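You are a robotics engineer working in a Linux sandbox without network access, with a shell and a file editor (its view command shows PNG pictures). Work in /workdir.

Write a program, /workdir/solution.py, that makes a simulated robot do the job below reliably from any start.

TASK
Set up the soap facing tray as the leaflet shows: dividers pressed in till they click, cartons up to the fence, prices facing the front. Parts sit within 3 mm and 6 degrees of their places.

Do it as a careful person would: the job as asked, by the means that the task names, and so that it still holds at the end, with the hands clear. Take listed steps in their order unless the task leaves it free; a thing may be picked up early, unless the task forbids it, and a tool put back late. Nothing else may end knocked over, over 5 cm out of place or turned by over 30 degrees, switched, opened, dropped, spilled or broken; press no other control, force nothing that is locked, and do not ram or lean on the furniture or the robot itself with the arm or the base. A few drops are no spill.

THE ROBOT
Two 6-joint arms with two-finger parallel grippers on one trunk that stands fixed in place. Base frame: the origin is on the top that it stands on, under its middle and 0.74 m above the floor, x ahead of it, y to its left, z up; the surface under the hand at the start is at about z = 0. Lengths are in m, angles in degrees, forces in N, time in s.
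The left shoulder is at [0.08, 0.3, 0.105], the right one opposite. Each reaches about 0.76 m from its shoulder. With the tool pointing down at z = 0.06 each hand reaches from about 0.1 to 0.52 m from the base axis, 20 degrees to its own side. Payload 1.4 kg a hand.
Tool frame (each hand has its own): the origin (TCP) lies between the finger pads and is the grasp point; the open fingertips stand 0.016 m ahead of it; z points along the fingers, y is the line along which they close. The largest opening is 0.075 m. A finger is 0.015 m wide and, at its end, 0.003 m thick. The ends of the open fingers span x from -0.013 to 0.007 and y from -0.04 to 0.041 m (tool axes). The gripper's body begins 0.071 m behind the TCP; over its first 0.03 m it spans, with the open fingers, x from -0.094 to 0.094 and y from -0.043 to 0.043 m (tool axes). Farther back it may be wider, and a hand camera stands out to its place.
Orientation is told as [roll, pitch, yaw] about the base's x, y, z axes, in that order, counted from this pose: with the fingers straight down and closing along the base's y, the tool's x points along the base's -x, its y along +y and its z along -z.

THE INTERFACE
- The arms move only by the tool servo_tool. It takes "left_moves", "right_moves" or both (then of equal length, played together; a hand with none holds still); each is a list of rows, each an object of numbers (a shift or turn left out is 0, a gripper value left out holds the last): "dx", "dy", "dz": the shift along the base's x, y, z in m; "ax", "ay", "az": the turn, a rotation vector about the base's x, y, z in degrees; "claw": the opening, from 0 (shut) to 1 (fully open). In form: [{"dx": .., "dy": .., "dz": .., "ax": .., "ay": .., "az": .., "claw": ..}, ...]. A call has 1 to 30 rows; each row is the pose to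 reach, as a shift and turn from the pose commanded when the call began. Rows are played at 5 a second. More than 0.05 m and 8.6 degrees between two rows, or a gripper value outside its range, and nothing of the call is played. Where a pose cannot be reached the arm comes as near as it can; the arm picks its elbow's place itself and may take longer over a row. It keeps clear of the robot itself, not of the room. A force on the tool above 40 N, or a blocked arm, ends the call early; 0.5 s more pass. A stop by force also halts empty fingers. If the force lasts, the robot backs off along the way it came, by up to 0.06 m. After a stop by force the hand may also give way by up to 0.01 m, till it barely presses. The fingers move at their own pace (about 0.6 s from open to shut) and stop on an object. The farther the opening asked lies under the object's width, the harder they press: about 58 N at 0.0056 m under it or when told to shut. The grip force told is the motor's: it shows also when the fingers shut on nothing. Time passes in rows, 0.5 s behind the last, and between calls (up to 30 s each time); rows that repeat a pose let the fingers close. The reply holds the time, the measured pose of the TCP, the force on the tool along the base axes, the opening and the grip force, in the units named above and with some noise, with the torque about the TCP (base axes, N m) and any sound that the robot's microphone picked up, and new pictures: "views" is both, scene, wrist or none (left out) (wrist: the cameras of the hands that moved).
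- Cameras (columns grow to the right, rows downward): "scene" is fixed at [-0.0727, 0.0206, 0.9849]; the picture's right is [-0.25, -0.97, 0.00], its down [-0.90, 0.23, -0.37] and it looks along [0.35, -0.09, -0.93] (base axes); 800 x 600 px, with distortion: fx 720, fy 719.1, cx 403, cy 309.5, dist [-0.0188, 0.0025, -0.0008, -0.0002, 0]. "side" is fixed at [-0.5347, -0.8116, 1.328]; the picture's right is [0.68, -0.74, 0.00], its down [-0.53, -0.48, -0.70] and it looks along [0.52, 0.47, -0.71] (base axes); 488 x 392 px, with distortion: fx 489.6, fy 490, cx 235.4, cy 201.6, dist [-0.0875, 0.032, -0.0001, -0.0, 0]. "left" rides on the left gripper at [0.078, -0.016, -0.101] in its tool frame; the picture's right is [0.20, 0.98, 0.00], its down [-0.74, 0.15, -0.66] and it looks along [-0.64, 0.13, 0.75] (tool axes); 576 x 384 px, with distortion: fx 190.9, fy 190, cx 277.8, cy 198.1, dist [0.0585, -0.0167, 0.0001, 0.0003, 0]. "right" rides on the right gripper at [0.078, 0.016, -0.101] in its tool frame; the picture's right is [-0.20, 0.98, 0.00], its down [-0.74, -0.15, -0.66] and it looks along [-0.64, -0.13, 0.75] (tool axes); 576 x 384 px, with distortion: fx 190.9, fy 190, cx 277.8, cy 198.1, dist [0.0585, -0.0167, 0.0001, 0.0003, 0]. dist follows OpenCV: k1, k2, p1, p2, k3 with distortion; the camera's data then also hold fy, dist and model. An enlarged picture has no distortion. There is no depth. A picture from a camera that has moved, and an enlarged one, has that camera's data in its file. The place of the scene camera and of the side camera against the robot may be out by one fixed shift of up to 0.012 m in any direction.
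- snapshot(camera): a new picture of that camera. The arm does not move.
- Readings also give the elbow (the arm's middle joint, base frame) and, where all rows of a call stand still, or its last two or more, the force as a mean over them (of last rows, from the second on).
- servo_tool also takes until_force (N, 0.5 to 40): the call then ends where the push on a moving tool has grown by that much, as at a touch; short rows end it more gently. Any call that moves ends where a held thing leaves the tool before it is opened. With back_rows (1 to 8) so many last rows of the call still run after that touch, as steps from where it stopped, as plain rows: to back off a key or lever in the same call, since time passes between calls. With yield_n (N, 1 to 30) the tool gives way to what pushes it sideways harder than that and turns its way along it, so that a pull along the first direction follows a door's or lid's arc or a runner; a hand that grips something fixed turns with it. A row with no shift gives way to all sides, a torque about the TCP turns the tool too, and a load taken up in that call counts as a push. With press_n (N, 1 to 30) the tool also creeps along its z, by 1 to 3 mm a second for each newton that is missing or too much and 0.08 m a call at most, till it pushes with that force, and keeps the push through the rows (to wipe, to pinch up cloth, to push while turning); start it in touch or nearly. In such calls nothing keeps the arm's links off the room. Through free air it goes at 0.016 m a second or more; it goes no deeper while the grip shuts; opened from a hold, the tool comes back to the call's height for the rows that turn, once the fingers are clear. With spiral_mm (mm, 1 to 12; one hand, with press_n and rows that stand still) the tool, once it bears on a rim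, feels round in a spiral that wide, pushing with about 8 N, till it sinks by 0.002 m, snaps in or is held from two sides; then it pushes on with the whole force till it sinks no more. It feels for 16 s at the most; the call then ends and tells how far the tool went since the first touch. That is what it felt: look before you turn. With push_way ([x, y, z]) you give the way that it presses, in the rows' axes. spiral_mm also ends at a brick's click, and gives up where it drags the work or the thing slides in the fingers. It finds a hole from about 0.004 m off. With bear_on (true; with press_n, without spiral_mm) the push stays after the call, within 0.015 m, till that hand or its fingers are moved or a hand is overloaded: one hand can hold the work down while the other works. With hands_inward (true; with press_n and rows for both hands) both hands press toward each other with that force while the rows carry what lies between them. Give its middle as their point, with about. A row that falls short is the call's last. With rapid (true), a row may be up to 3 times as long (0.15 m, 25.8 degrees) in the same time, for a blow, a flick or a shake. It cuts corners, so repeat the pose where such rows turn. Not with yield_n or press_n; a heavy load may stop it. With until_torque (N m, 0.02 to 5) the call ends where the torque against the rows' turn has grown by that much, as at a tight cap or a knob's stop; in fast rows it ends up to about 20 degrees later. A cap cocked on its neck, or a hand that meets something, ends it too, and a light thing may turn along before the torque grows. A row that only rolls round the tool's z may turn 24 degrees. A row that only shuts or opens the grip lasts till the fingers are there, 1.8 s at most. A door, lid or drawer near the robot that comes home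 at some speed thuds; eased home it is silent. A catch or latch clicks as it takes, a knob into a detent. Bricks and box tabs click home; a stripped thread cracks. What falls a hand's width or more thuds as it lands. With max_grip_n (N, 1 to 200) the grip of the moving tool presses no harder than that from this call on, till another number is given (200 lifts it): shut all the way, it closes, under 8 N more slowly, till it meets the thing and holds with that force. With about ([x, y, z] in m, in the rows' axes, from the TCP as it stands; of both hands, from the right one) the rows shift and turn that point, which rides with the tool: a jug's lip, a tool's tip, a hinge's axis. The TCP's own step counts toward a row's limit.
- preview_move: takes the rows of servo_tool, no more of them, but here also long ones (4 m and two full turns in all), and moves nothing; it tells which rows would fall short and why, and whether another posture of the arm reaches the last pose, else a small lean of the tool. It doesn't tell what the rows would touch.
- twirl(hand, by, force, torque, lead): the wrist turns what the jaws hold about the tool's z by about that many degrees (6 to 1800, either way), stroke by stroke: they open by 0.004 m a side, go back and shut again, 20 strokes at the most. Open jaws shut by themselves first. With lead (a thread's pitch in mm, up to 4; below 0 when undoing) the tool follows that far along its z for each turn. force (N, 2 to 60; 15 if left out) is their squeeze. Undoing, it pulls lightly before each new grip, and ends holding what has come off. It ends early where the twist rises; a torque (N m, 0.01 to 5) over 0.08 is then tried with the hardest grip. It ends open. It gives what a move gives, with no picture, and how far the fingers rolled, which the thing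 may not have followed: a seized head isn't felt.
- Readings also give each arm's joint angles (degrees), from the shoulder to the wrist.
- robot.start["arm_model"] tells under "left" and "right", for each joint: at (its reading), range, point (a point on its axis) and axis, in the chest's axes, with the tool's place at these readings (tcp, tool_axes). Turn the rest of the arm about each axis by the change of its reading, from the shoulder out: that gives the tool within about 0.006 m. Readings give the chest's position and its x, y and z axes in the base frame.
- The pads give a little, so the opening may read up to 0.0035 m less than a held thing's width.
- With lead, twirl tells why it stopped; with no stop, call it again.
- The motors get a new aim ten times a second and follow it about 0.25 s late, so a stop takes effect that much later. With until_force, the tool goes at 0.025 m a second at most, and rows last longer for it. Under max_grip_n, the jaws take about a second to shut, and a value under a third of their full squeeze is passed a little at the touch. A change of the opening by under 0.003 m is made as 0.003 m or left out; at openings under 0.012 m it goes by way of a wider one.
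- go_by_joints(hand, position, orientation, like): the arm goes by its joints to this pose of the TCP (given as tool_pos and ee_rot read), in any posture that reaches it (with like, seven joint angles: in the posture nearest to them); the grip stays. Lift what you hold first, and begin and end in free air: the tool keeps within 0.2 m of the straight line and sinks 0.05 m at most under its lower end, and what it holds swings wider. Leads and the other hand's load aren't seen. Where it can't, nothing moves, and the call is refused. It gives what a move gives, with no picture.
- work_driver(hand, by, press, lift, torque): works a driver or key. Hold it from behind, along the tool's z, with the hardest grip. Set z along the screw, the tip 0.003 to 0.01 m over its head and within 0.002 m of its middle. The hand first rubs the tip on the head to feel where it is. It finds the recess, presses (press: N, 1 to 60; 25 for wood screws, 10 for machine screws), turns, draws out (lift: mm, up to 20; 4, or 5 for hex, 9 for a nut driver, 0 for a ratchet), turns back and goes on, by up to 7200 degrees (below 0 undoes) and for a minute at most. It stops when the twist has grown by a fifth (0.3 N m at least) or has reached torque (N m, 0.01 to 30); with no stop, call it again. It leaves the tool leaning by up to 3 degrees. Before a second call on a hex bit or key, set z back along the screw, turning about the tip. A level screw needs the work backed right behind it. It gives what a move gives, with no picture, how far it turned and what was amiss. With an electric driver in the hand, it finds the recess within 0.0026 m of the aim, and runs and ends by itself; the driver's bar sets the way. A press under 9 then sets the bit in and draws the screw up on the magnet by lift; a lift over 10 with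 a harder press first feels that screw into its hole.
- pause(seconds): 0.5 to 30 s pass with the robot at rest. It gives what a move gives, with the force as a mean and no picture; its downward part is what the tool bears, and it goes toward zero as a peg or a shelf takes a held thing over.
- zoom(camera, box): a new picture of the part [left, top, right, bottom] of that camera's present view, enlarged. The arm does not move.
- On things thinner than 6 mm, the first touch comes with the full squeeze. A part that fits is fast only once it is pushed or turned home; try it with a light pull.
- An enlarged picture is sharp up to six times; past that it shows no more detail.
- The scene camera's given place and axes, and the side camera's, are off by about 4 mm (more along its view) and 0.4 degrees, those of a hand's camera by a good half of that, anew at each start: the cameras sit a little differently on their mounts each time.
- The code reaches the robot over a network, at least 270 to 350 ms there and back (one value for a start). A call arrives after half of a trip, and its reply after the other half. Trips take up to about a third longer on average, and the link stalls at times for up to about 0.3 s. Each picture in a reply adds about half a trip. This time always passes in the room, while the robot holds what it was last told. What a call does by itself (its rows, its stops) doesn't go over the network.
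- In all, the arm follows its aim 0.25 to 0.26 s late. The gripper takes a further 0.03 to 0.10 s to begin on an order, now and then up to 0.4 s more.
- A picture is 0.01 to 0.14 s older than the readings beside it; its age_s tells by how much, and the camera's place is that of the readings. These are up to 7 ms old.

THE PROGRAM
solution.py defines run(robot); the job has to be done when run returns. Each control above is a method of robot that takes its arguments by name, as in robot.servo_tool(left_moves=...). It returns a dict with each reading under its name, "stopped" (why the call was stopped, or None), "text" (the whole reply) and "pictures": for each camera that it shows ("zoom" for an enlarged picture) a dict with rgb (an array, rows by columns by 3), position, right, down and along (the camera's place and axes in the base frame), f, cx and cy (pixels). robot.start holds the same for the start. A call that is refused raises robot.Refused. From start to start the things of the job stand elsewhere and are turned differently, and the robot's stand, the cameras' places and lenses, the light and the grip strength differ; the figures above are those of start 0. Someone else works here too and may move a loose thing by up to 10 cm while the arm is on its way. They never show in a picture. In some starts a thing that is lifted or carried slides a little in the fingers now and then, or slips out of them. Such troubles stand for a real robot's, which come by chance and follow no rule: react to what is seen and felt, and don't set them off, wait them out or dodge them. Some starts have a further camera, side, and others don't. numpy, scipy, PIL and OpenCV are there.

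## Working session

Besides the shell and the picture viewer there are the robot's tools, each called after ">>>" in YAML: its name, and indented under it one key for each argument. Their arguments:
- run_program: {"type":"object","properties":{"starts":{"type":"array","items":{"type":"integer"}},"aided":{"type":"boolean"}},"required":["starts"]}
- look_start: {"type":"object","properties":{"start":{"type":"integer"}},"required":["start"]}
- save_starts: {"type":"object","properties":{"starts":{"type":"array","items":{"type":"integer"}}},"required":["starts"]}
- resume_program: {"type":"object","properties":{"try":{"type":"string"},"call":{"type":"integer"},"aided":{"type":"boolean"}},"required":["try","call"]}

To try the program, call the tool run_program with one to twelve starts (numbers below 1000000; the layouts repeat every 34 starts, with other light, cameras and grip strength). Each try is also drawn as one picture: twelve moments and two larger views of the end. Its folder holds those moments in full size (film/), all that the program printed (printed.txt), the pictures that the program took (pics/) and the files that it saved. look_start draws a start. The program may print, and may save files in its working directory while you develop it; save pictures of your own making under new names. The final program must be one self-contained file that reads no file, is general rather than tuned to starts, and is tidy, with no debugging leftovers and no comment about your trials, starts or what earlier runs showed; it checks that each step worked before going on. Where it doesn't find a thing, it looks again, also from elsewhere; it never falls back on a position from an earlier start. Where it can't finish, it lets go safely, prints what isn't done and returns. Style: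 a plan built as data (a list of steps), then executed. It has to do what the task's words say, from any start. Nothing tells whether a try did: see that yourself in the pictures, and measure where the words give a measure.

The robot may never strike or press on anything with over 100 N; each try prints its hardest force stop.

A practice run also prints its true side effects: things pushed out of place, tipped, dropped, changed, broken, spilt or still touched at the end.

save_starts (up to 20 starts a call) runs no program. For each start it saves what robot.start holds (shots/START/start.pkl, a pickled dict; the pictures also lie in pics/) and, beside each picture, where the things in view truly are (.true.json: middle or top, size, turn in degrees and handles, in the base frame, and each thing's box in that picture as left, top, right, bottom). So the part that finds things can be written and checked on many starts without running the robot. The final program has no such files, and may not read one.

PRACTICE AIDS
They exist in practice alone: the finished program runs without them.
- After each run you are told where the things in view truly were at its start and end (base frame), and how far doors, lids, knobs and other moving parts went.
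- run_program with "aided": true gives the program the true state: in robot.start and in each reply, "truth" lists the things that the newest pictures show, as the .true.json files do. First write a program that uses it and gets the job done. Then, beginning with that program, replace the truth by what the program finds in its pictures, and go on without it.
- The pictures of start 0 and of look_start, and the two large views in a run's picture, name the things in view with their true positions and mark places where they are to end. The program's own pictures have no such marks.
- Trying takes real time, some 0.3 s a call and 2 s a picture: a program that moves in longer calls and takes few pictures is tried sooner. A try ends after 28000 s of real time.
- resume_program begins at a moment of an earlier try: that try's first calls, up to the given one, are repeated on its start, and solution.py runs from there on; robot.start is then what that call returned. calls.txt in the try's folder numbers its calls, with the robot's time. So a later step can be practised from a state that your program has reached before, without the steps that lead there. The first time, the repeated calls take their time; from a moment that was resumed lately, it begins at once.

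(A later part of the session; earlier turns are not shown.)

View /workdir/v/a.png

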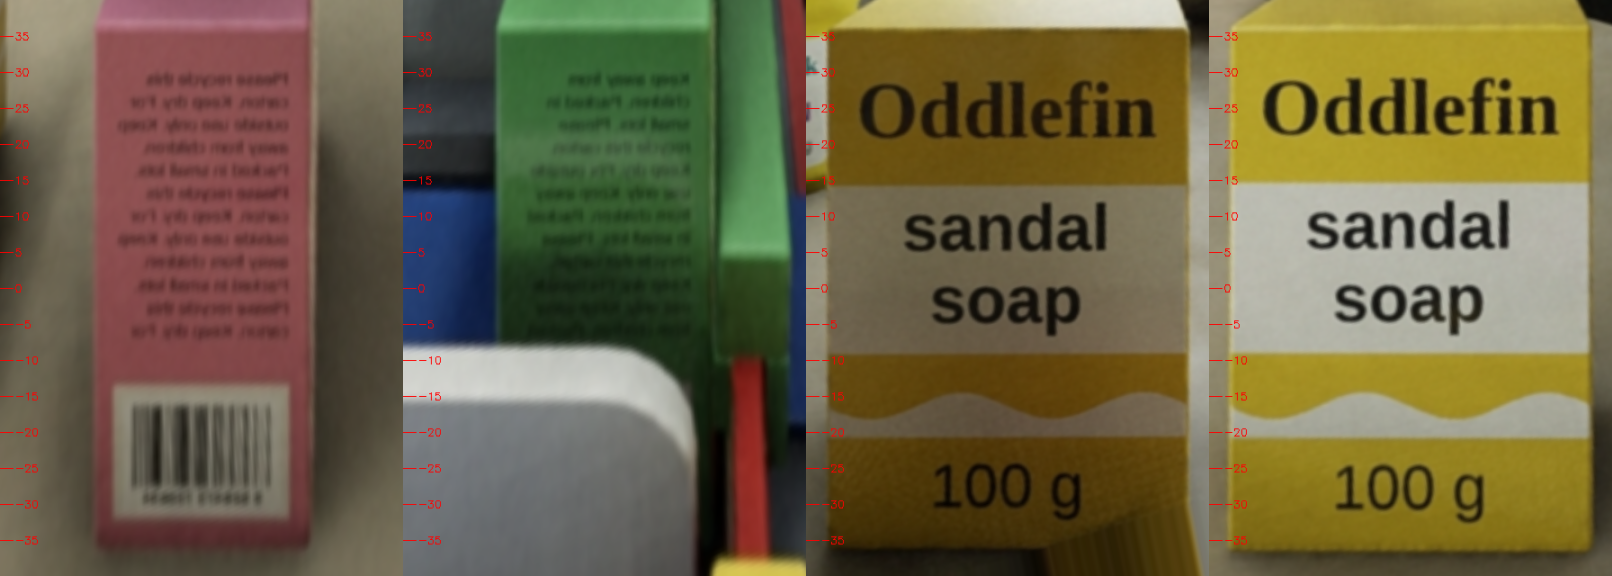

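```bash
cd /workdir; wc -l src/*.py; cat src/b_models.py
```

```text
   163 src/a_geom.py
   113 src/b_models.py
   345 src/c_fit.py
    94 src/d_kin.py
   263 src/e_find.py
   324 src/f_world.py
   254 src/g_arm.py
   135 src/h_room.py
   344 src/i_plan.py
    11 src/j_job0.py
   250 src/k_rig.py
   322 src/l_skill.py
   134 src/m_job.py
  2752 total

# ---------------------------------------------------------------- the kit (mm)

# Each paint's tone against the table's: on a level face, and on an upright one.
PAINTS = {
    "table": ((0, 0, 0), (0, 0, 0)), "unknown": ((0, 0, 0), (0, 0, 0)), "finger": ((-1.3, -0.05, -0.2), (-1.3, -0.05, -0.2)),
    "plate": ((-0.01, -0.11, -0.26), (-0.6, -0.07, -0.17)), "black": ((-0.32, -0.1, -0.25), (-1.35, -0.09, -0.25)),
    "wood": ((-0.02, 0.1, 0.13), (-0.75, 0.22, 0.43)), "red": ((-0.06, 0.54, 0.15), (-1.0, 0.86, 0.5)),
    "blue": ((-0.12, -0.45, -0.79), (-0.77, -0.43, -0.91)), "white": ((0.41, -0.04, -0.15), (-0.05, 0.0, -0.04)),
    "pink": ((0.31, 0.13, -0.13), (-0.23, 0.31, 0.03)), "green": ((0.18, -0.27, -0.06), (-0.35, -0.26, 0.16)),
    "sheet": ((0, -0.06, -0.2), (0, -0.06, -0.2)),
    "yellow": ((0.25, 0.01, 0.22), (-0.32, 0.12, 0.76)), "label": ((0.41, -0.05, -0.16), (0.0, 0.0, -0.04))}
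PAINT_NUMBER = {name: k for k, name in enumerate(PAINTS)}
PAINT_TONE = np.array(list(PAINTS.values()))

LANES = {"pink": -70, "green": 0, "yellow": 70}
SOCKETS = (-105, -35, 35, 105)
FENCE_Y = -49.4
SIDES = (-1, 1)


def rounded(half, z0, z1, r):
    """The outline of a plate with round upper corners."""
    arc = np.linspace(0, np.pi / 2, 5)
    return [(s * (half - r + r * np.cos(t)), z1 - r + r * np.sin(t)) for s in SIDES for t in arc] + [(-half, z0), (half, z0)]


def cheek(middle, side, top):
    """The section of one wall of a slot, with its lead-in."""
    return [(middle + side * a, z) for a, z in ((2.4, 10), (2.4, top - 2.4), (3.85, top), (6.4, top), (6.4, 10))]


def tray_shape():
    solids = [box(-124.6, 124.6, -61.7, 67.1, 0, 10, "plate"), box(-122.9, 122.9, -67.2, -61.7, 1, 9.6, "red"),
              box(-111.85, 111.85, 51.05, 60.3, 10, 24.1, "black")]
    solids += [box(x + s * 13.75, x + s * 20.65, -43.4, 51.05, 10, 14.05, "black") for x in LANES.values() for s in SIDES]
    for x in SOCKETS:
        solids += [prism(cheek(x, s, 24.1), 1, *span, "black") for s in SIDES for span in ((32.75, 51.05), (-43.9, -27.4))]
        solids.append(box(x - 6.4, x + 6.4, -46.4, -44.2, 10, 22.05, "black"))
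    for s in SIDES:
        solids += [prism(cheek(FENCE_Y, t, 31.9), 0, s * 112.45, s * 120.55, "black") for t in SIDES]
        end_wall = [(s * x, z) for x, z in ((120.55, 10), (120.55, 29.4), (122, 31.9), (124.6, 31.9), (124.6, 10))]
        solids.append(prism(end_wall, 1, FENCE_Y - 6.4, FENCE_Y + 6.4, "black"))
        solids.append(box(s * 112.45, s * 120.55, FENCE_Y - 2.4, FENCE_Y + 2.4, 10, 15, "black"))
    return Shape(solids)


def ticket_shape(paint):
    legs = [prism([(s * y, z) for y, z in ((2.3, 0), (5.2, 0), (5.2, -15.15), (3.9, -15.15), (2.3, -12.5))], 0, -24.1, 24.1, paint)
            for s in SIDES]
    return Shape([box(-24.1, 24.1, -5.2, 5.2, 0, 14.85, paint), box(-20.25, 20.25, -5.4, -5.2, -10.2, 9, "label")] + legs)


def carton_shape(paint):
    """A box with a white band and a wave on its broad faces, and a bar code low on its narrow ones."""
    def band(z0, z1, ink):
        return box(-24.9, 24.9, -15.05, 15.05, z0, z1, ink, ink != "unknown")

    return Shape([box(-25, 25, -15, 15, -36, 36, paint), band(-9.1, 14.6, "label"), band(-20.7, -18.1, "label"), band(-18.1, -13.1, "unknown"),
                  box(-25.05, 25.05, -12.4, 12.4, -21, -16.4, "label"), box(-25.05, 25.05, -14, 14, -34.5, -21, "unknown", False)])


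def leaflet_shape():
    """The leaning sheet on its foot, with the coloured blocks of its lowest drawings."""
    def patch(x0, x1, h0, h1, paint, proud):
        return prism([(h * 0.44 + d, h * 0.9) for h in (h0, h1) for d in (-proud, 2)], 0, x0, x1, paint)

    solids = [prism([(0, 0), (130, 266), (210, 0)], 0, -218, 218, "unknown"), patch(47, 166, 56, 73, "black", 0.5)]
    for k, paint in enumerate(("red", "green", "yellow")):
        solids.append(patch(62 + 33 * k, 84 + 33 * k, 22, 52, paint, 0.5))
        solids.append(patch(-142 + 30 * k, -120 + 30 * k, 50 - 8 * k, 72 - 8 * k, paint, 0.5))
    return Shape(solids)


RACK_SLOTS = (-60, -20, 20, 60)
SHEETS = [Shape([prism([(0, 0), (130, 266), (131, 266), (1, 0)], 0, -218, 218, paint)]) for paint in ("white", "sheet", "plate")]
SHAPES = {
    "tray": tray_shape(), "leaflet": leaflet_shape(),
    "rack": Shape([box(-80, 80, -55, 55, 0, 10, "wood")]
                  + [box(x + s * 3, x + s * 9.5, -43, 43, 10, 24, "wood") for x in RACK_SLOTS for s in SIDES]),
    "stand": Shape([box(-70, 70, -20, 20, 0, 10, "wood")] + [box(-58, 58, s * 3.5, s * 9.8, 10, 18, "wood") for s in SIDES]),
    "rail": Shape([box(-114.6, 114.6, -19.9, 19.9, 0, 10, "wood"), box(-110, 110, -2, 2, 10, 30, "wood")]),
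    "divider": Shape([prism(rounded(46, -23, 23, 14), 0, -2, 2, "white")]),
    "fence": Shape([box(-120, 120, -2, 2, -12.5, 12.5, "red")]),
    "sled": Shape([box(-13, 13, -57.2, 57, -27, -24.5, "blue"), box(-13, 13, -57.2, -54.6, -24.5, -16.7, "blue"),
                   box(-13, 13, 52.1, 57, -24.5, -19, "blue"), prism(rounded(20.7, -19, 26.6, 7), 1, 52.1, 57, "blue")]),
    **{f"{paint} ticket": ticket_shape(paint) for paint in LANES},
    **{f"{paint} carton": carton_shape(paint) for paint in LANES}}


def finger_solids(side, opening, bulk):
    """Three slabs, from the tip up. With bulk 1 they enclose the finger, with 0 they follow its outline."""
    levels = ((16, 5.5, -6, 0, 2.85, 3), (-8, 6.3, -24.7 - 5 * bulk, 0.05, 6.2, 7.5),
              (-32, 8, -45.7 - 8 * bulk, 2.3, 14, 17), (-50, 8, -73 - 22 * bulk, 3, 21.6, 32))
    rings = [[(x, side * (opening / 2 / MM + y), z) for x, outer in ((front, 1), (back, 0.8 + 0.2 * bulk))
              for y in (inner, inner + outer * ((thick if bulk else thin) - inner))]
             for z, front, back, inner, thin, thick in levels]
    return [Solid(rings[k] + rings[k + 1], "finger") for k in range(3)]


def body_solids(camera_y, opening):
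    """The gripper's body, its wrist, and the camera on its stalk."""
    wide = max(50, opening / 2 / MM + 33)
    ring = [(-46 + 44 * np.cos(t), 44 * np.sin(t)) for t in np.arange(8) * np.pi / 4]
    stalk = [(x, y + s * 11, z + t * 13) for x, y, z in ((-20, 0, -128), (70, camera_y, -113)) for s in SIDES for t in SIDES]
    return [box(-95, 7, -wide, wide, -90, -52, "unknown", False), prism(ring, 2, -215, -90, "unknown"),
            box(62, 95, camera_y - 17, camera_y + 17, -124, -88, "unknown"), Solid(stalk, "unknown")]


@lru_cache(maxsize=None)
def hand_shape(sign, opening_mm):
    opening = opening_mm * MM
    return Shape([s for side in SIDES for s in finger_solids(side, opening, 1)] + body_solids(-16 * sign, opening))
```

```bash
cd /workdir; cat src/k_rig.py
```

```text
# ---------------------------------------------------------------- seeing and getting about

class Rig:
    """The two arms and the cameras, with what they know of the table."""

    GRIP_DOUBT = np.array([1.1 * MM, 0.4 * MM, 0.9 * MM, 0.4 * DEG, 0.9 * DEG, 0.4 * DEG])
    SLIP_DOUBT = np.array([4 * MM, 0.3 * MM, 4 * MM, 0.3 * DEG, 6 * DEG, 0.3 * DEG])

    def __init__(self, robot):
        self.robot, self.world, self.clutter, self.clicked = robot, World(), Clutter(), False
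        self.visits = Counter()
        self.arms = [Arm(self.call, robot.start, side) for side in ("left", "right")]
        self.scene = Camera(self.call, "scene", robot.start["pictures"]["scene"], lambda view: self.eye.pose)
        self.eye = Thing("eye", self.scene.whole.given, FIXTURES[0].shape)

    def call(self, name, **arguments):
        try:
            reply = getattr(self.robot, name)(**arguments)
        except self.robot.Refused as refusal:
            raise Trouble(f"{name} was refused: {refusal}") from refusal
        logcall(name, arguments, reply)  #DBG
        self.clicked |= any(sound in reply["text"].partition("heard:")[2] for sound in ("snap", "click"))
        for arm in self.arms:
            arm.read(reply)
        return reply

    @property
    def tray(self):
        return self.world.named("tray")[0]

    def other(self, arm):
        return self.arms[arm is self.arms[0]]

    def bodies(self):
        """The robot's own parts as things. Loads are brought to where their hands are."""
        for arm in self.arms:
            if arm.load:
                arm.load.pose = arm.pose @ arm.grip
        return [thing for arm in self.arms for thing in arm.body()]

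    # -- moving

    def mover(self, arm, opening=None):
        self.bodies()
        things = [t for t in self.world.things if t is not arm.load] + self.other(arm).body()
        return Mover(arm, things, max(arm.opening, opening or 0), arm.load, arm.grip)

    def swing(self, arm, q, opening=None):
        if np.abs(q - arm.q).max() > 1.5 * DEG or opening is not None:
            arm.follow(np.linspace(arm.q, q, 12), opening=opening)

    def rise(self, arm):
        """Takes the hand up to where it can travel."""
        q = self.mover(arm).raised(arm.q)
        if q is None:
            raise Trouble(f"the {arm.side} hand finds no way up")
        self.swing(arm, q)
        if not arm.in_step:
            arm.jump(q)

    def back_off(self, arm):
        """Takes a hand straight out of a tight place: upwards or, if it is empty, along its fingers."""
        mover, options = self.mover(arm), []
        for way in [Z] + [-arm.pose[:3, 2]] * (arm.load is None):
            poses = np.array([moved(arm.pose, way * d) for d in np.arange(0, 0.091, 0.01)])
            q, margin = arm.joints(poses)
            room = mover.room(q[:1 + np.cumprod(margin[1:] > -DEG).sum()])
            last = min([*np.flatnonzero(room > 0.008), len(room) - 1])
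            options.append((room[:last + 1].min() + min(room[last], 0.008) + 0.001 * way[2], last, poses[last]))
        _, last, pose = max(options, key=lambda option: option[0])
        if last:
            arm.line(pose, free=False)

    def travel(self, arm, q, opening=None):
        """Goes up and across to a high posture."""
        self.rise(arm)
        for posture in self.mover(arm, opening).way(arm.q, q):
            self.swing(arm, posture, opening)

    def come_over(self, arm, T, opening=None):
        """Travels to high above a pose."""
        q, margin = arm.joints(T)
        q = self.mover(arm, opening).raised(q) if margin > 0 else None
        if q is None:
            raise Trouble(f"the {arm.side} hand cannot come over its goal")
        self.travel(arm, q, opening)

    def come_down(self, arm, T):
        q, margin = arm.joints(T)
        if margin < -DEG or not self.mover(arm).is_clear(arm.q, q, spare=4 * MM):
            raise Trouble(f"the {arm.side} hand has no free way down")
        self.swing(arm, q)

    def rest_posture(self, arm):
        """Out of the scene camera's way; but a load stays over the table."""
        foot, swing = arm.chain.points[0] * (1, 1, 0), (30 if arm.load else 105) * DEG * arm.sign
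        return arm.chain.solve(shift(*foot) @ turn(Z, swing) @ frame(rot(-30 * DEG * Y) @ TOOL_DOWN, (0.25, 0, 0.25)))

    def park(self, arm):
        if not arm.parked:
            self.travel(arm, self.rest_posture(arm))
            arm.parked = True

    # -- the hand cameras

    def look(self, arm, target=None, doubt=None, zoom=2.2):
        """Learns from a hand picture where the hand and its load are; and the target, if its place has a doubt.

        Tells whether the picture shows the load and the target."""
        save_case(self, arm, target, doubt, zoom)  #DBG
        cover, grip = arm.offset.expect(arm.q), arm.grip
        self.bodies()
        held, targets = [arm.load] * bool(arm.load), [target] * bool(target)
        spots = corners_of(held + targets)
        near = np.linalg.norm(spots - arm.pose[:3, 3], axis=1)
        spots = spots[near < near.min() + 0.11]
        view = arm.camera.close_up(np.vstack([spots + d for d in (-0.008, 0.008)]), zoom, anew=True)
        arm.grip = arm.first_grip
        hand = self.bodies()[2 * self.arms.index(arm)]
        things = self.world.things + [hand] + self.other(arm).body()
        marks = [t for t in self.world.things if t not in (*held, target, self.other(arm).load) and t.name != "leaflet"
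                 and view.inside(view.project(t.corners)[0]).mean() > (0.1 if t.name == "tray" else 0.3)]
        marks = sorted(marks, key=lambda t: (t.name != "tray", norm(t.place - hand.place)))[:4]
        freedoms = [flat_freedom([t], t.doubt, t.doubt / norm(t.shape.hi[:2]), 0.3 * MM) for t in marks if t.name != "tray"]
        freedoms += [Freedom(targets, shift(*target.place), doubt)] if doubt is not None else []
        freedoms += [Freedom(held, hand.pose, self.SLIP_DOUBT if arm.unsure else self.GRIP_DOUBT)] if held else []
        freedoms += [Freedom([view, hand] + held, shift(*hand.place), cover)]
        fit = Fit([view], things, marks + targets + held, freedoms, tries=10)
        shares = [best_fit(view, [t for t in things if t is not target], target, ASTRAY_DOUBT) if t.astray else fit.share(t) for t in targets]
        shares += [self.check_grip(arm, view, things, hand, fit.share(t)) for t in held]
        loglook(self, arm, view, things, fit, min(shares) > 0.4)  #DBG
        if min(shares) <= 0.4:
            fit.undo()
            arm.grip = grip
            return False
        for t in marks:
            t.pose = fit.before.get(t, t.pose)
        if doubt is not None:
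            target.doubt = min(target.doubt, 0.8 * MM)
        arm.offset.learn(hand.pose, fit.doubt(freedoms[-1]))
        if held:
            arm.grip = inv(hand.pose) @ arm.load.pose
        return True

    def check_grip(self, arm, view, things, hand, share):
        """Takes a new grip for true if the load has clearly slid in the fingers. Gives the share of its edges that show."""
        for wider in (1, 3):
            fit = Fit([view], things, [arm.load], [Freedom([arm.load], hand.pose, wider * self.SLIP_DOUBT)], tries=12 * wider)
            trace('   slip?', round(share, 2), round(fit.share(arm.load), 2), np.round(fit.freedoms[0].change * (1e3, 1e3, 1e3, 57, 57, 57), 1))  #DBG
            if fit.share(arm.load) > max(share + 0.15, 0.55) and wider * norm(fit.freedoms[0].value) > 0.4:
                trace('SLID')  #DBG
                arm.first_grip = inv(hand.pose) @ arm.load.pose
                return fit.share(arm.load)
            fit.undo()
            if share > 0.5:
                break
        return share

    def must_see(self, arm, target=None, doubt=None):
        """Looks, and once more with a wider view and wider doubts if it has to."""
        if not (self.look(arm, target, doubt) or self.look(arm, target, None if doubt is None else 10 * doubt, zoom=1.4)):
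            self.world.suspects.add(target)
            names = " and the ".join(t.name for t in (arm.load, target) if t)
            raise Trouble(f"the {arm.side} camera does not show the {names} as expected")

    def fit_mount(self, arm, views):
        """Finds how the camera sits on the hand, from the outline of the open fingers."""
        fingers = Thing("fingers", shift(0, 0, 1), Shape([s for side in SIDES for s in finger_solids(side, arm.opening, 0)]))
        for view in views:
            view.pose = fingers.pose @ arm.given_mount
        fit = Fit(views, [fingers], [fingers], [Freedom(views, views[0].pose, [2 * MM] * 3 + [0.25 * DEG] * 3)], tries=10)
        trace('mount', arm.side, round(fit.share(fingers), 2), np.round(gap(arm.given_mount, inv(fingers.pose) @ views[0].pose) * 1000, 1))  #DBG
        if fit.share(fingers) > 0.3:
            arm.mount = inv(fingers.pose) @ views[0].pose

    # -- the scene camera

    def level(self):
        """Finds the scene camera's height and tilt from the sizes that known things have in its pictures."""
        views = [view for _, _, view in self.scene.kept]
        things = [t for t in self.world.things if t.name != "leaflet"]
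        freedoms = [flat_freedom([t], 0.004, 0.01) for t in things]
        tilt = Freedom(views + [self.eye], shift(*self.tray.place), (0, 0, 0.012, 0.5 * DEG, 0.5 * DEG, 0))
        for _ in range(2):
            Fit(views, self.world.things + self.bodies(), things, freedoms + [tilt], pitch=8, reach=5)
            trace('level', np.round(tilt.change * 1000, 1))  #DBG
            freedoms = [flat_freedom([t], 0.004, 0.01) for t in things]
            tilt = Freedom(views + [self.eye], shift(*self.tray.place), (0, 0, 0.006, 0.3 * DEG, 0.3 * DEG, 0))

    def survey(self):
        """With the arms out of the way: checks the things' places, and searches for those that have none."""
        view, bodies = self.scene.shot(), self.bodies()
        self.world.review(self.scene, view, bodies, [arm.load for arm in self.arms])
        if not self.world.is_complete():
            survey = self.world.search(self.scene, view, bodies)
            self.world.note_backdrop(survey)
            self.clutter = Clutter(survey)

    def lookout(self, arm, place, lean, roll):
        """The posture with the hand high over a place, or as near to it as it can come."""
        out = (place - arm.chain.points[0]) * (1, 1, 0)
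        place = place - unit(out) * max(0, norm(out) - 0.4)
        return arm.joints(shift(*place) @ turn(Z, heading(out)) @ turn(Y, -lean * DEG) @ turn(Z, roll * DEG) @ frame(TOOL_DOWN))[0]

    def search_below(self, arm):
        known = list(self.world.things)
        self.world.search(arm.camera, arm.camera.shot().from_above(), self.bodies())
        for thing in set(self.world.things) - set(known):
            thing.doubt = 5 * MM

    def look_for(self, name, count=1):
        """Goes from lookout to lookout until so many things of this name have been found; to each twice at the most.

        It begins near the thing's last place. The scene camera looks first: it now sees what the parked arm hid."""
        last = next((t.place for t in self.world.forgotten[::-1] if t.name == name), np.array([0.15, 0, 0]))
        while len(self.world.named(name)) < count:
            posts = [(arm, self.lookout(arm, np.array([x, y * arm.sign, 0.2]), 18, roll * arm.sign)) for (x, y, roll), arm in product(LOOKOUTS, self.arms)]
            k = int(np.argmin([self.visits[name, k] + 0.5 * norm(apply(arm.offset.pose(q) @ arm.mount, 0.3 * Z) - last) for k, (arm, q) in enumerate(posts)]))
            if self.visits[name, k] >= 2:
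                raise Trouble(f"the {name} is nowhere in sight")
            self.visits[name, k] += 1
            arm, q = posts[k]
            self.park(self.other(arm))
            self.travel(arm, q, None if arm.load else Arm.FULL)
            self.world.search(self.scene, self.scene.shot(), self.bodies())
            if len(self.world.named(name)) < count:
                self.search_below(arm)

    def begin(self):
        """Clears the view, finds the things, and lets each hand camera find its bearings on the tray."""
        for arm in self.arms:
            arm.jump(arm.chain.solve(moved(arm.pose, (-0.04, 0, 0.09, 0, -25 * DEG, 0))))
            self.fit_mount(arm, [arm.camera.close_up(apply(arm.pose, FINGERTIPS), anew=True)])
            self.swing(arm, self.rest_posture(arm))
            arm.parked = True
        self.survey()
        self.look_for("tray")
        self.level()
        for arm in self.arms:
            self.park(self.other(arm))
            for ahead, aside, height, lean, roll in BEARINGS:
                self.travel(arm, self.lookout(arm, self.tray.place + (ahead, aside * arm.sign, height), lean, roll), Arm.FULL)
                self.look(arm, self.tray, zoom=1.3)


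# Where a hand goes to search the table (x, y, roll), and to see the tray (its offsets from the tray, lean, roll).
LOOKOUTS = [(0.35, 0.4, 0), (0.33, 0.15, 0), (0.33, 0.3, 90), (0.33, 0.3, -90), (0.22, 0.1, -100), (0.24, 0.42, 100)]
BEARINGS = [(-0.06, 0.03, 0.2, 25, 0), (-0.05, 0.07, 0.16, 20, 40), (-0.03, 0, 0.15, 25, -35)]
FINGERTIPS = np.array([[x, y, z] for x, z in ((6, 18), (-50, -32), (8, -32)) for y in (-52, 52)]) * MM
```

```bash
cd /workdir; cat src/l_skill.py src/j_job0.py
```

```text
# ---------------------------------------------------------------- handling parts

# For each kind: the grip (N); the heights over its seat (m) at which it meets its guides and at which it is surely
# between them; how closely it is aimed (m); and along which of its own axes its seat does not hold it.
Handling = namedtuple("Handling", "grip entry inside aim loose")
HANDLING = {"divider": Handling(200, 0.0141, 0.0092, 0.0005, (0, 0, 0)), "fence": Handling(200, 0.017, 0.0125, 0.0006, (0, 0, 0)),
            "ticket": Handling(40, 0.0153, 0.0108, 0.0005, (1, 0, 0)), "sled": Handling(200, 0.004, 0.0025, 0.0003, (0, 1, 0)),
            "carton": Handling(22, 0.0, 0.003, 0.0007, (1, 1, 0))}
# Where to aim on one try after another, in steps of twice the aim's tolerance.
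SEARCH = [(0, 0), (0, 0), (1, 1), (-1, -1), (1, -1), (-1, 1), (2, 0), (-2, 0), (0, 2), (0, -2)]
# A carton comes down in the middle of the room that its lane has: how far behind its place, and how high over it (m).
LANE_DESCENT = [(0.01, 0.062), (0.007, 0.034), (0.006, 0.008)]
PINCH = np.array([[x, y, z] for x, z in ((0, 14), (-12, -10), (12, -10)) for y in (-15, 15)]) * MM


def box_corners(shape):
    return np.array([[x, y, z] for x in (shape.lo[0], shape.hi[0]) for y in (shape.lo[1], shape.hi[1]) for z in (shape.lo[2], shape.hi[2])])


def resting_doubt(part, by):
    """The covariance of a part's shifts and turns where it rests. A plate in a slot can also lean."""
    if part.astray:
        return np.diag(np.square(ASTRAY_DOUBT * by / (4 * MM)))
    cover = np.diag(np.square([by, by, 0.3 * MM, 0.2 * DEG, 0.2 * DEG, by / 0.045]))
    if part.kind in ("divider", "fence"):
        length = part.pose[:3, np.argmax(part.shape.hi)]
        cover[3:, 3:] += np.outer(length, length) * (1.5 * DEG) ** 2
    return cover


def levelled(pose, seat, loose=(1, 1, 0)):
    """The pose as level as a seat, and off it only along the seat's loose axes."""
    d = gap(UPRIGHT, inv(seat) @ pose)
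    return seat @ moved(UPRIGHT, np.r_[d[:3] * loose, 0, 0, d[5] * loose[0] * loose[1]])


def strays(part, seat):
    """How far a part is off its seat in the ways that the seat leaves to it. A degree counts as half a millimetre."""
    d = gap(UPRIGHT, inv(seat) @ levelled(part.pose, seat, HANDLING[part.kind].loose))
    return max(norm(d[:3]), abs(d[5]) / DEG * 0.5 * MM)


def off_guides(kind, pose, seat):
    """How far a part seems to be off its seat, on the level, in the ways that the seat holds it."""
    return norm((inv(seat) @ pose)[:2, 3] * np.subtract(1, HANDLING[kind].loose[:2]))


class Hands(Rig):
    """Takes parts, hands them over and puts them in. Grasps stay in `tried` unless they have worked."""

    def __init__(self, robot):
        super().__init__(robot)
        self.tried = []

    def close_on(self, leg):
        arm, part, arm.leg = leg.arm, leg.part, leg
        arm.set_fingers(0.0, max_grip_n=HANDLING[part.kind].grip)
        trace('closed', arm.opening, leg.width)  #DBG
        if not leg.width - 0.0035 < arm.opening < leg.width + 0.003:
            self.world.suspects.add(part)
            raise Trouble(f"the {arm.side} fingers did not close on the {part.name}")
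        off = gap(np.eye(4), inv(part.pose @ leg.tool) @ arm.pose)
        arm.load, arm.unsure, part.astray = part, part.astray or self.other(arm).unsure and self.other(arm).load is part, False
        arm.grip = arm.first_grip = inv(leg.tool @ moved(np.eye(4), off * (1, 0, 1, 0, 1, 0)))

    def let_go(self, arm, pose):
        """Opens the fingers and draws them off the part, which comes to rest at this pose."""
        arm.load.pose, arm.load = pose, None
        arm.set_fingers(opened(arm.leg.width, Planner.RELEASE), max_grip_n=200)
        arm.line(moved(arm.pose, Z * (arm.leg.depth + 0.014)), free=False)

    def leave(self, arm, pose):
        """Lets go of a part that is to be taken again, and looks where it has come to rest."""
        part = arm.load
        arm.relax()
        self.let_go(arm, moved(pose, gap(pose, arm.pose @ arm.grip) * (1, 1, 0, 0, 0, 1)))
        self.must_see(arm, part, resting_doubt(part, 1.2 * MM))

    def make_out(self, arm, part):
        """Looks at a part from high above. One that has gone astray is first made out anew."""
        thought = part.pose
        if part.astray and not self.look(arm, part, resting_doubt(part, 1.3 * part.doubt), zoom=3):
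            self.world.forget(part)
            self.search_below(arm)
            raise Trouble(f"the {part.name} does not lie as it seemed to")
        if part.astray:
            lies_flat = Relief([t for t in self.world.things if t is not part]).settle(part, arm.pose[:3, 3])
            part.astray, part.doubt = not lies_flat or part.lead < 0.15, 2 * MM
        self.confirm(arm, part, thought)

    def confirm(self, arm, part, thought):
        """Looks at a part that is to be taken. One that lies otherwise than was thought needs a new plan."""
        self.must_see(arm, part, resting_doubt(part, 1.25 * part.doubt))
        trace('made out', part.astray, round(part.lead, 2), np.round(gap(thought, part.pose) * 1000, 1)) if part.lead > 0.02 else 0  #DBG
        if norm(gap(thought, part.pose)[3:]) > 12 * DEG:
            raise Trouble(f"the {part.name} lies another way than it seemed to")

    def take(self, leg):
        """Grasps a part where it rests, and lifts it unless it is only to be shifted."""
        arm, part = leg.arm, leg.part
        hover = max(leg.rise_in, leg.depth + 0.01)
        self.tried.append((arm, part.kind, part.pose @ leg.tool))
        self.park(self.other(arm))
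        self.come_over(arm, moved(part.pose @ leg.tool, Z * hover), opened(leg.width, leg.gap))
        self.make_out(arm, part)
        self.come_down(arm, moved(part.pose @ leg.tool, Z * hover))
        self.confirm(arm, part, part.pose)
        tool = part.pose @ leg.tool
        arm.line(moved(tool, Z * (leg.depth + 0.004)))
        arm.trim(moved(tool, Z * (leg.depth + 0.004)), PINCH, np.tile((1, 1, 0.3), (len(PINCH), 1)), 0.0012)
        arm.line(tool, free=False)
        arm.trim(tool, PINCH, np.ones_like(PINCH), 0.0015, most=2, free=False)
        trace('at grasp', np.round(gap(arm.pose, tool) * 1000, 1))  #DBG
        if norm(gap(arm.pose, tool)[:3]) > 0.0045:
            raise Trouble(f"something keeps the {arm.side} fingers from the {part.name}")
        if leg.depth < 0.005:
            arm.drop(0.003)
        self.close_on(leg)
        if not leg.in_place:
            arm.line(moved(arm.pose, Z * leg.rise_in), free=False)
        self.tried.pop()

    def hand_over(self, giving, taking):
        """Passes the part from one hand to the other in the air."""
        giver, taker, part = giving.arm, taking.arm, giving.part
        self.travel(giver, giver.joints(giving.to @ inv(giver.grip))[0])
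        self.must_see(giver)
        self.tried.append((taker, part.kind, taking.to @ taking.tool))
        self.travel(taker, taker.joints(part.pose @ taking.tool @ shift(0, 0, -0.05))[0], opened(taking.width, 0.007))
        for back in (taking.depth + 0.008, 0):
            self.look_across(taker, giver)
            taker.line(part.pose @ taking.tool @ shift(0, 0, -back))
            taker.trim(part.pose @ taking.tool @ shift(0, 0, -back), PINCH, np.ones_like(PINCH), 0.001)
        self.close_on(taking)
        giver.load = None
        giver.set_fingers(opened(giving.width, 0.006), max_grip_n=200)
        giver.line(giver.pose @ shift(0, 0, -0.05))
        self.must_see(taker)
        self.tried.pop()

    def look_across(self, taker, giver):
        """Lets one hand's camera find the part that the other holds."""
        self.bodies()
        part, cover = giver.load, giver.offset.expect(giver.q)
        giver.load = None
        try:
            self.must_see(taker, part, cover + np.diag(self.GRIP_DOUBT ** 2))
            giver.offset.learn(part.pose @ inv(giver.grip), cover / 2)
            giver.grip = inv(giver.pose) @ part.pose
        finally:
            giver.load = part

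    def square(self, arm, tool, enough):
        """Trims the hand towards a pose, with most care for the tilt of its load. Tells whether that took much of a move."""
        middle, began = apply(tool, arm.grip[:3, 3]), arm.q
        keys = apply(inv(tool), middle + 0.06 * np.array([X, -X, Y, -Y]))
        arm.trim(tool, keys, np.tile((0.6, 0.6, 1), (4, 1)), enough, 4)
        return norm(arm.q - began) > 0.6 * DEG

    def aim(self, arm, pose, enough):
        """Trims the hand until a drop will bring the lower corners of its load to their places at this pose."""
        corners = box_corners(arm.load.shape)
        corners = corners[corners @ pose[2, :3] < 0]
        keys = np.vstack([corners, corners.mean(0), corners.mean(0) + 0.04 * pose[2, :3]])
        weights = np.array([(1, 1, 0)] * 4 + [(0, 0, 3), (0.25, 0.25, 0)])
        return arm.trim(pose @ inv(arm.grip), apply(arm.grip, keys), weights, enough, 8, drop=True)

    def height(self, arm, seat):
        """How high the load is over a seat."""
        return (arm.pose @ arm.grip)[2, 3] - seat[2, 3]

    def enter(self, arm, seat, holder):
        """Gets the load between its guides. Where it lands on their rim, it is lifted and aimed anew."""
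        rule = HANDLING[arm.load.kind]
        for count, aside in enumerate(SEARCH):
            mark = moved(seat @ shift(*np.multiply(aside, 2 * rule.aim), 0), Z * max(rule.entry - 0.001, 0))
            for enough in (0.0012, 0.002):
                self.must_see(arm, holder)
                if not self.square(arm, arm.over(mark @ inv(arm.grip), 0.007), enough):
                    break
            left = self.aim(arm, mark, rule.aim)
            arm.drop(self.height(arm, seat) - min(rule.inside, rule.entry) + 0.0035)
            trace('dropped', count, round(left * 1000, 2), np.round(gap(seat, arm.pose @ arm.grip) * 1000, 1), arm.force)  #DBG
            if self.height(arm, seat) > rule.entry + 0.007:
                break
            if self.height(arm, seat) > rule.inside:
                arm.push(7 if rule.entry > 0.01 else 3)
                if rule.entry > 0.01 and self.height(arm, seat) < rule.inside - 0.002:
                    return
                arm.relax()
                trace('pushed', np.round(gap(seat, arm.pose @ arm.grip) * 1000, 1), arm.force)  #DBG
            if self.height(arm, seat) < rule.inside:
                return
            arm.drop(self.height(arm, mark) - 0.007)
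        raise Trouble(f"the {arm.load.name} does not go between its guides")

    def stand_in_lane(self, arm, seat):
        """Sets a carton on its place. It would tip rather than slide, so one that is off is lifted and set down anew."""
        for _ in range(2):
            if self.height(arm, seat) < 0.004:
                arm.drop(self.height(arm, seat) - 0.007)
            self.enter(arm, seat, self.tray)
            if strays(Thing(arm.load.name, arm.pose @ arm.grip), seat) < 1.4 * MM:
                return

    def lower(self, arm, seat):
        """Takes the load down between deep guides until it rests."""
        if self.height(arm, seat) > 0.005:
            arm.line(arm.over(seat @ inv(arm.grip), 0.003), free=False)
        if any(HANDLING[arm.load.kind].loose):
            self.aim(arm, seat, 0.0008)
        arm.drop(self.height(arm, seat) + 0.0035)
        trace('down', np.round(gap(seat, arm.pose @ arm.grip) * 1000, 1), arm.force)  #DBG
        if self.height(arm, seat) > 0.006 or off_guides(arm.load.kind, arm.pose @ arm.grip, seat) > 0.004:
            raise Trouble(f"the {arm.load.name} sticks in its guides")

    def slide(self, arm, seat):
        """Shifts the load to its place, in the ways that its seat leaves to it."""
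        part, pose = arm.load, arm.pose @ arm.grip
        goal = moved(pose, np.r_[gap(levelled(pose, seat, HANDLING[part.kind].loose), seat)[:3], gap(pose, seat)[3:] * (part.kind == "carton")])
        corners = box_corners(part.shape)
        corners = corners[corners @ seat[2, :3] < 0]
        if strays(Thing(part.name, pose), seat) > 0.9 * MM:
            arm.trim(goal @ inv(arm.grip), apply(arm.grip, corners), np.tile((1, 1, 0.45), (4, 1)), 0.0008, 5, free=False)
        trace('slid', np.round(gap(UPRIGHT, inv(seat) @ pose) * 1000, 1), np.round(gap(UPRIGHT, inv(seat) @ arm.pose @ arm.grip) * 1000, 1))  #DBG

    def press(self, arm):
        """Pushes the load down harder and harder until it clicks, each time with less of the torque that was felt."""
        rest, lever, torque = arm.aim, arm.pose[:3, :3] @ arm.grip[:3, 3], np.zeros(3)
        for force in (16, 19, 21, 23, 25, 27):
            if not self.clicked:
                arm.push(force, torque - cross(lever, Z * force), rest)
                felt = (arm.torque - cross(lever, arm.force)) * (1, 1, 0)
                trace('press', force, np.round(torque, 2), arm.force, np.round(felt, 2), np.round(arm.pose[:3, 3] * 1000, 1))  #DBG
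                torque = np.clip(torque + 0.7 * felt, -0.8, 0.8)

    def bring_over(self, leg):
        """Carries the load to just above its guides; gives its seat."""
        arm, holder, local = leg.arm, leg.holder, inv(leg.holder.pose) @ leg.to
        way = LANE_DESCENT if leg.part.kind == "carton" else [(0, HANDLING[leg.part.kind].entry + 0.007)]

        def tool(behind, height):
            return holder.pose @ shift(0, behind, height) @ local @ inv(arm.grip)

        high = way[0][0], leg.rise_out + 0.004
        self.park(self.other(arm))
        self.come_over(arm, tool(*high))
        self.must_see(arm, holder, None if holder is self.tray else resting_doubt(holder, 1.5 * MM))
        self.come_down(arm, tool(*high))
        if len(way) > 1:
            self.square(arm, tool(*high), 0.0015)
        for spot in [spot for spot in way[:-1] if spot[1] < high[1]] + way[-1:]:
            arm.line(tool(*spot), 0.006)
            miss = gap(tool(*spot) @ arm.grip, arm.pose @ arm.grip)
            trace('descent', spot, np.round(miss * 1000, 1), arm.force)  #DBG
            if miss[2] > 0.006 or norm(miss[:2]) > 0.008:
                raise Trouble(f"something is in the way of the {leg.part.name}")
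        return holder.pose @ local

    def put_in(self, leg):
        """Brings the load down into its seat and lets go. A divider is pressed in if that is its last place."""
        arm, part, rule = leg.arm, leg.part, HANDLING[leg.part.kind]
        self.tried.append((arm, part.kind, leg.to @ leg.tool))
        seat = leg.to if leg.in_place else self.bring_over(leg)
        self.clicked = False
        if part.kind == "carton":
            self.stand_in_lane(arm, seat)
        elif not leg.in_place:
            self.enter(arm, seat, leg.holder)
            if rule.entry > 0.01:
                self.lower(arm, seat)
        if not leg.is_last:
            self.leave(arm, seat)
        else:
            if part.kind == "divider":
                self.press(arm)
                self.world.fast += [inv(self.tray.pose) @ seat] * self.clicked
            arm.relax()
            if any(rule.loose):
                self.slide(arm, seat)
            self.let_go(arm, levelled(arm.pose @ arm.grip, seat, rule.loose))
            trace('RESULT', part.name, self.clicked, np.round(gap(UPRIGHT, inv(seat) @ part.pose) * 1000, 1))  #DBG
            if part.kind == "divider" and not self.clicked:
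                raise Trouble("the divider has not clicked")
        self.tried.pop()

    def put_down(self, leg):
        """Sets the load down on a free spot of the table."""
        arm, hover = leg.arm, moved(leg.to, Z * leg.rise_out)
        self.tried.append((arm, leg.part.kind, leg.to @ leg.tool))
        self.come_over(arm, hover @ inv(arm.grip))
        self.look(arm)
        self.come_down(arm, hover @ inv(arm.grip))
        self.look(arm)
        arm.line(arm.over(leg.to @ inv(arm.grip), 0.005))
        arm.drop(self.height(arm, leg.to) + 0.004)
        self.leave(arm, leg.to)
        self.tried.pop()

    def go(self, legs):
        """Moves a part along a route."""
        if not legs[0].arm.load:
            self.take(legs[0])
        if len(legs) > 1:
            self.hand_over(*legs)
        (self.put_in if legs[-1].holder else self.put_down)(legs[-1])

    def withdraw(self):
        """From wherever they are, and with what they still hold, takes both hands out of the way."""
        for arm in sorted(self.arms, key=lambda arm: arm.load is not None):
            if not arm.in_step:
                arm.relax()
            if arm.has_lost:
                print(f"The {arm.load.name} has slipped out of the {arm.side} hand.")
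                self.world.forget(arm.load)
                arm.load = None
            if arm.shut and not arm.load:
                arm.set_fingers(opened(max(arm.opening, arm.leg.width), 0.005), max_grip_n=200)
            if not arm.parked:
                self.back_off(arm)
                self.park(arm)

# ---------------------------------------------------------------- the plan

# The leaflet's steps in their order. Each lists its parts, with the place of each one's middle on the tray (mm).
PLAN = [
    [("divider", (x, 3.4, 33)) for x in SOCKETS],
    [("sled", (x, -21, 37)) for x in LANES.values()],
    [("fence", (0, FENCE_Y, 27.5))],
    [(f"{paint} ticket", (x, FENCE_Y, 40)) for paint, x in LANES.items()],
    [(f"{paint} carton", (x, -28, 50)) for paint, x in LANES.items()],
    [(f"{paint} carton", (x, 3.4, 50)) for paint, x in LANES.items()]]
```

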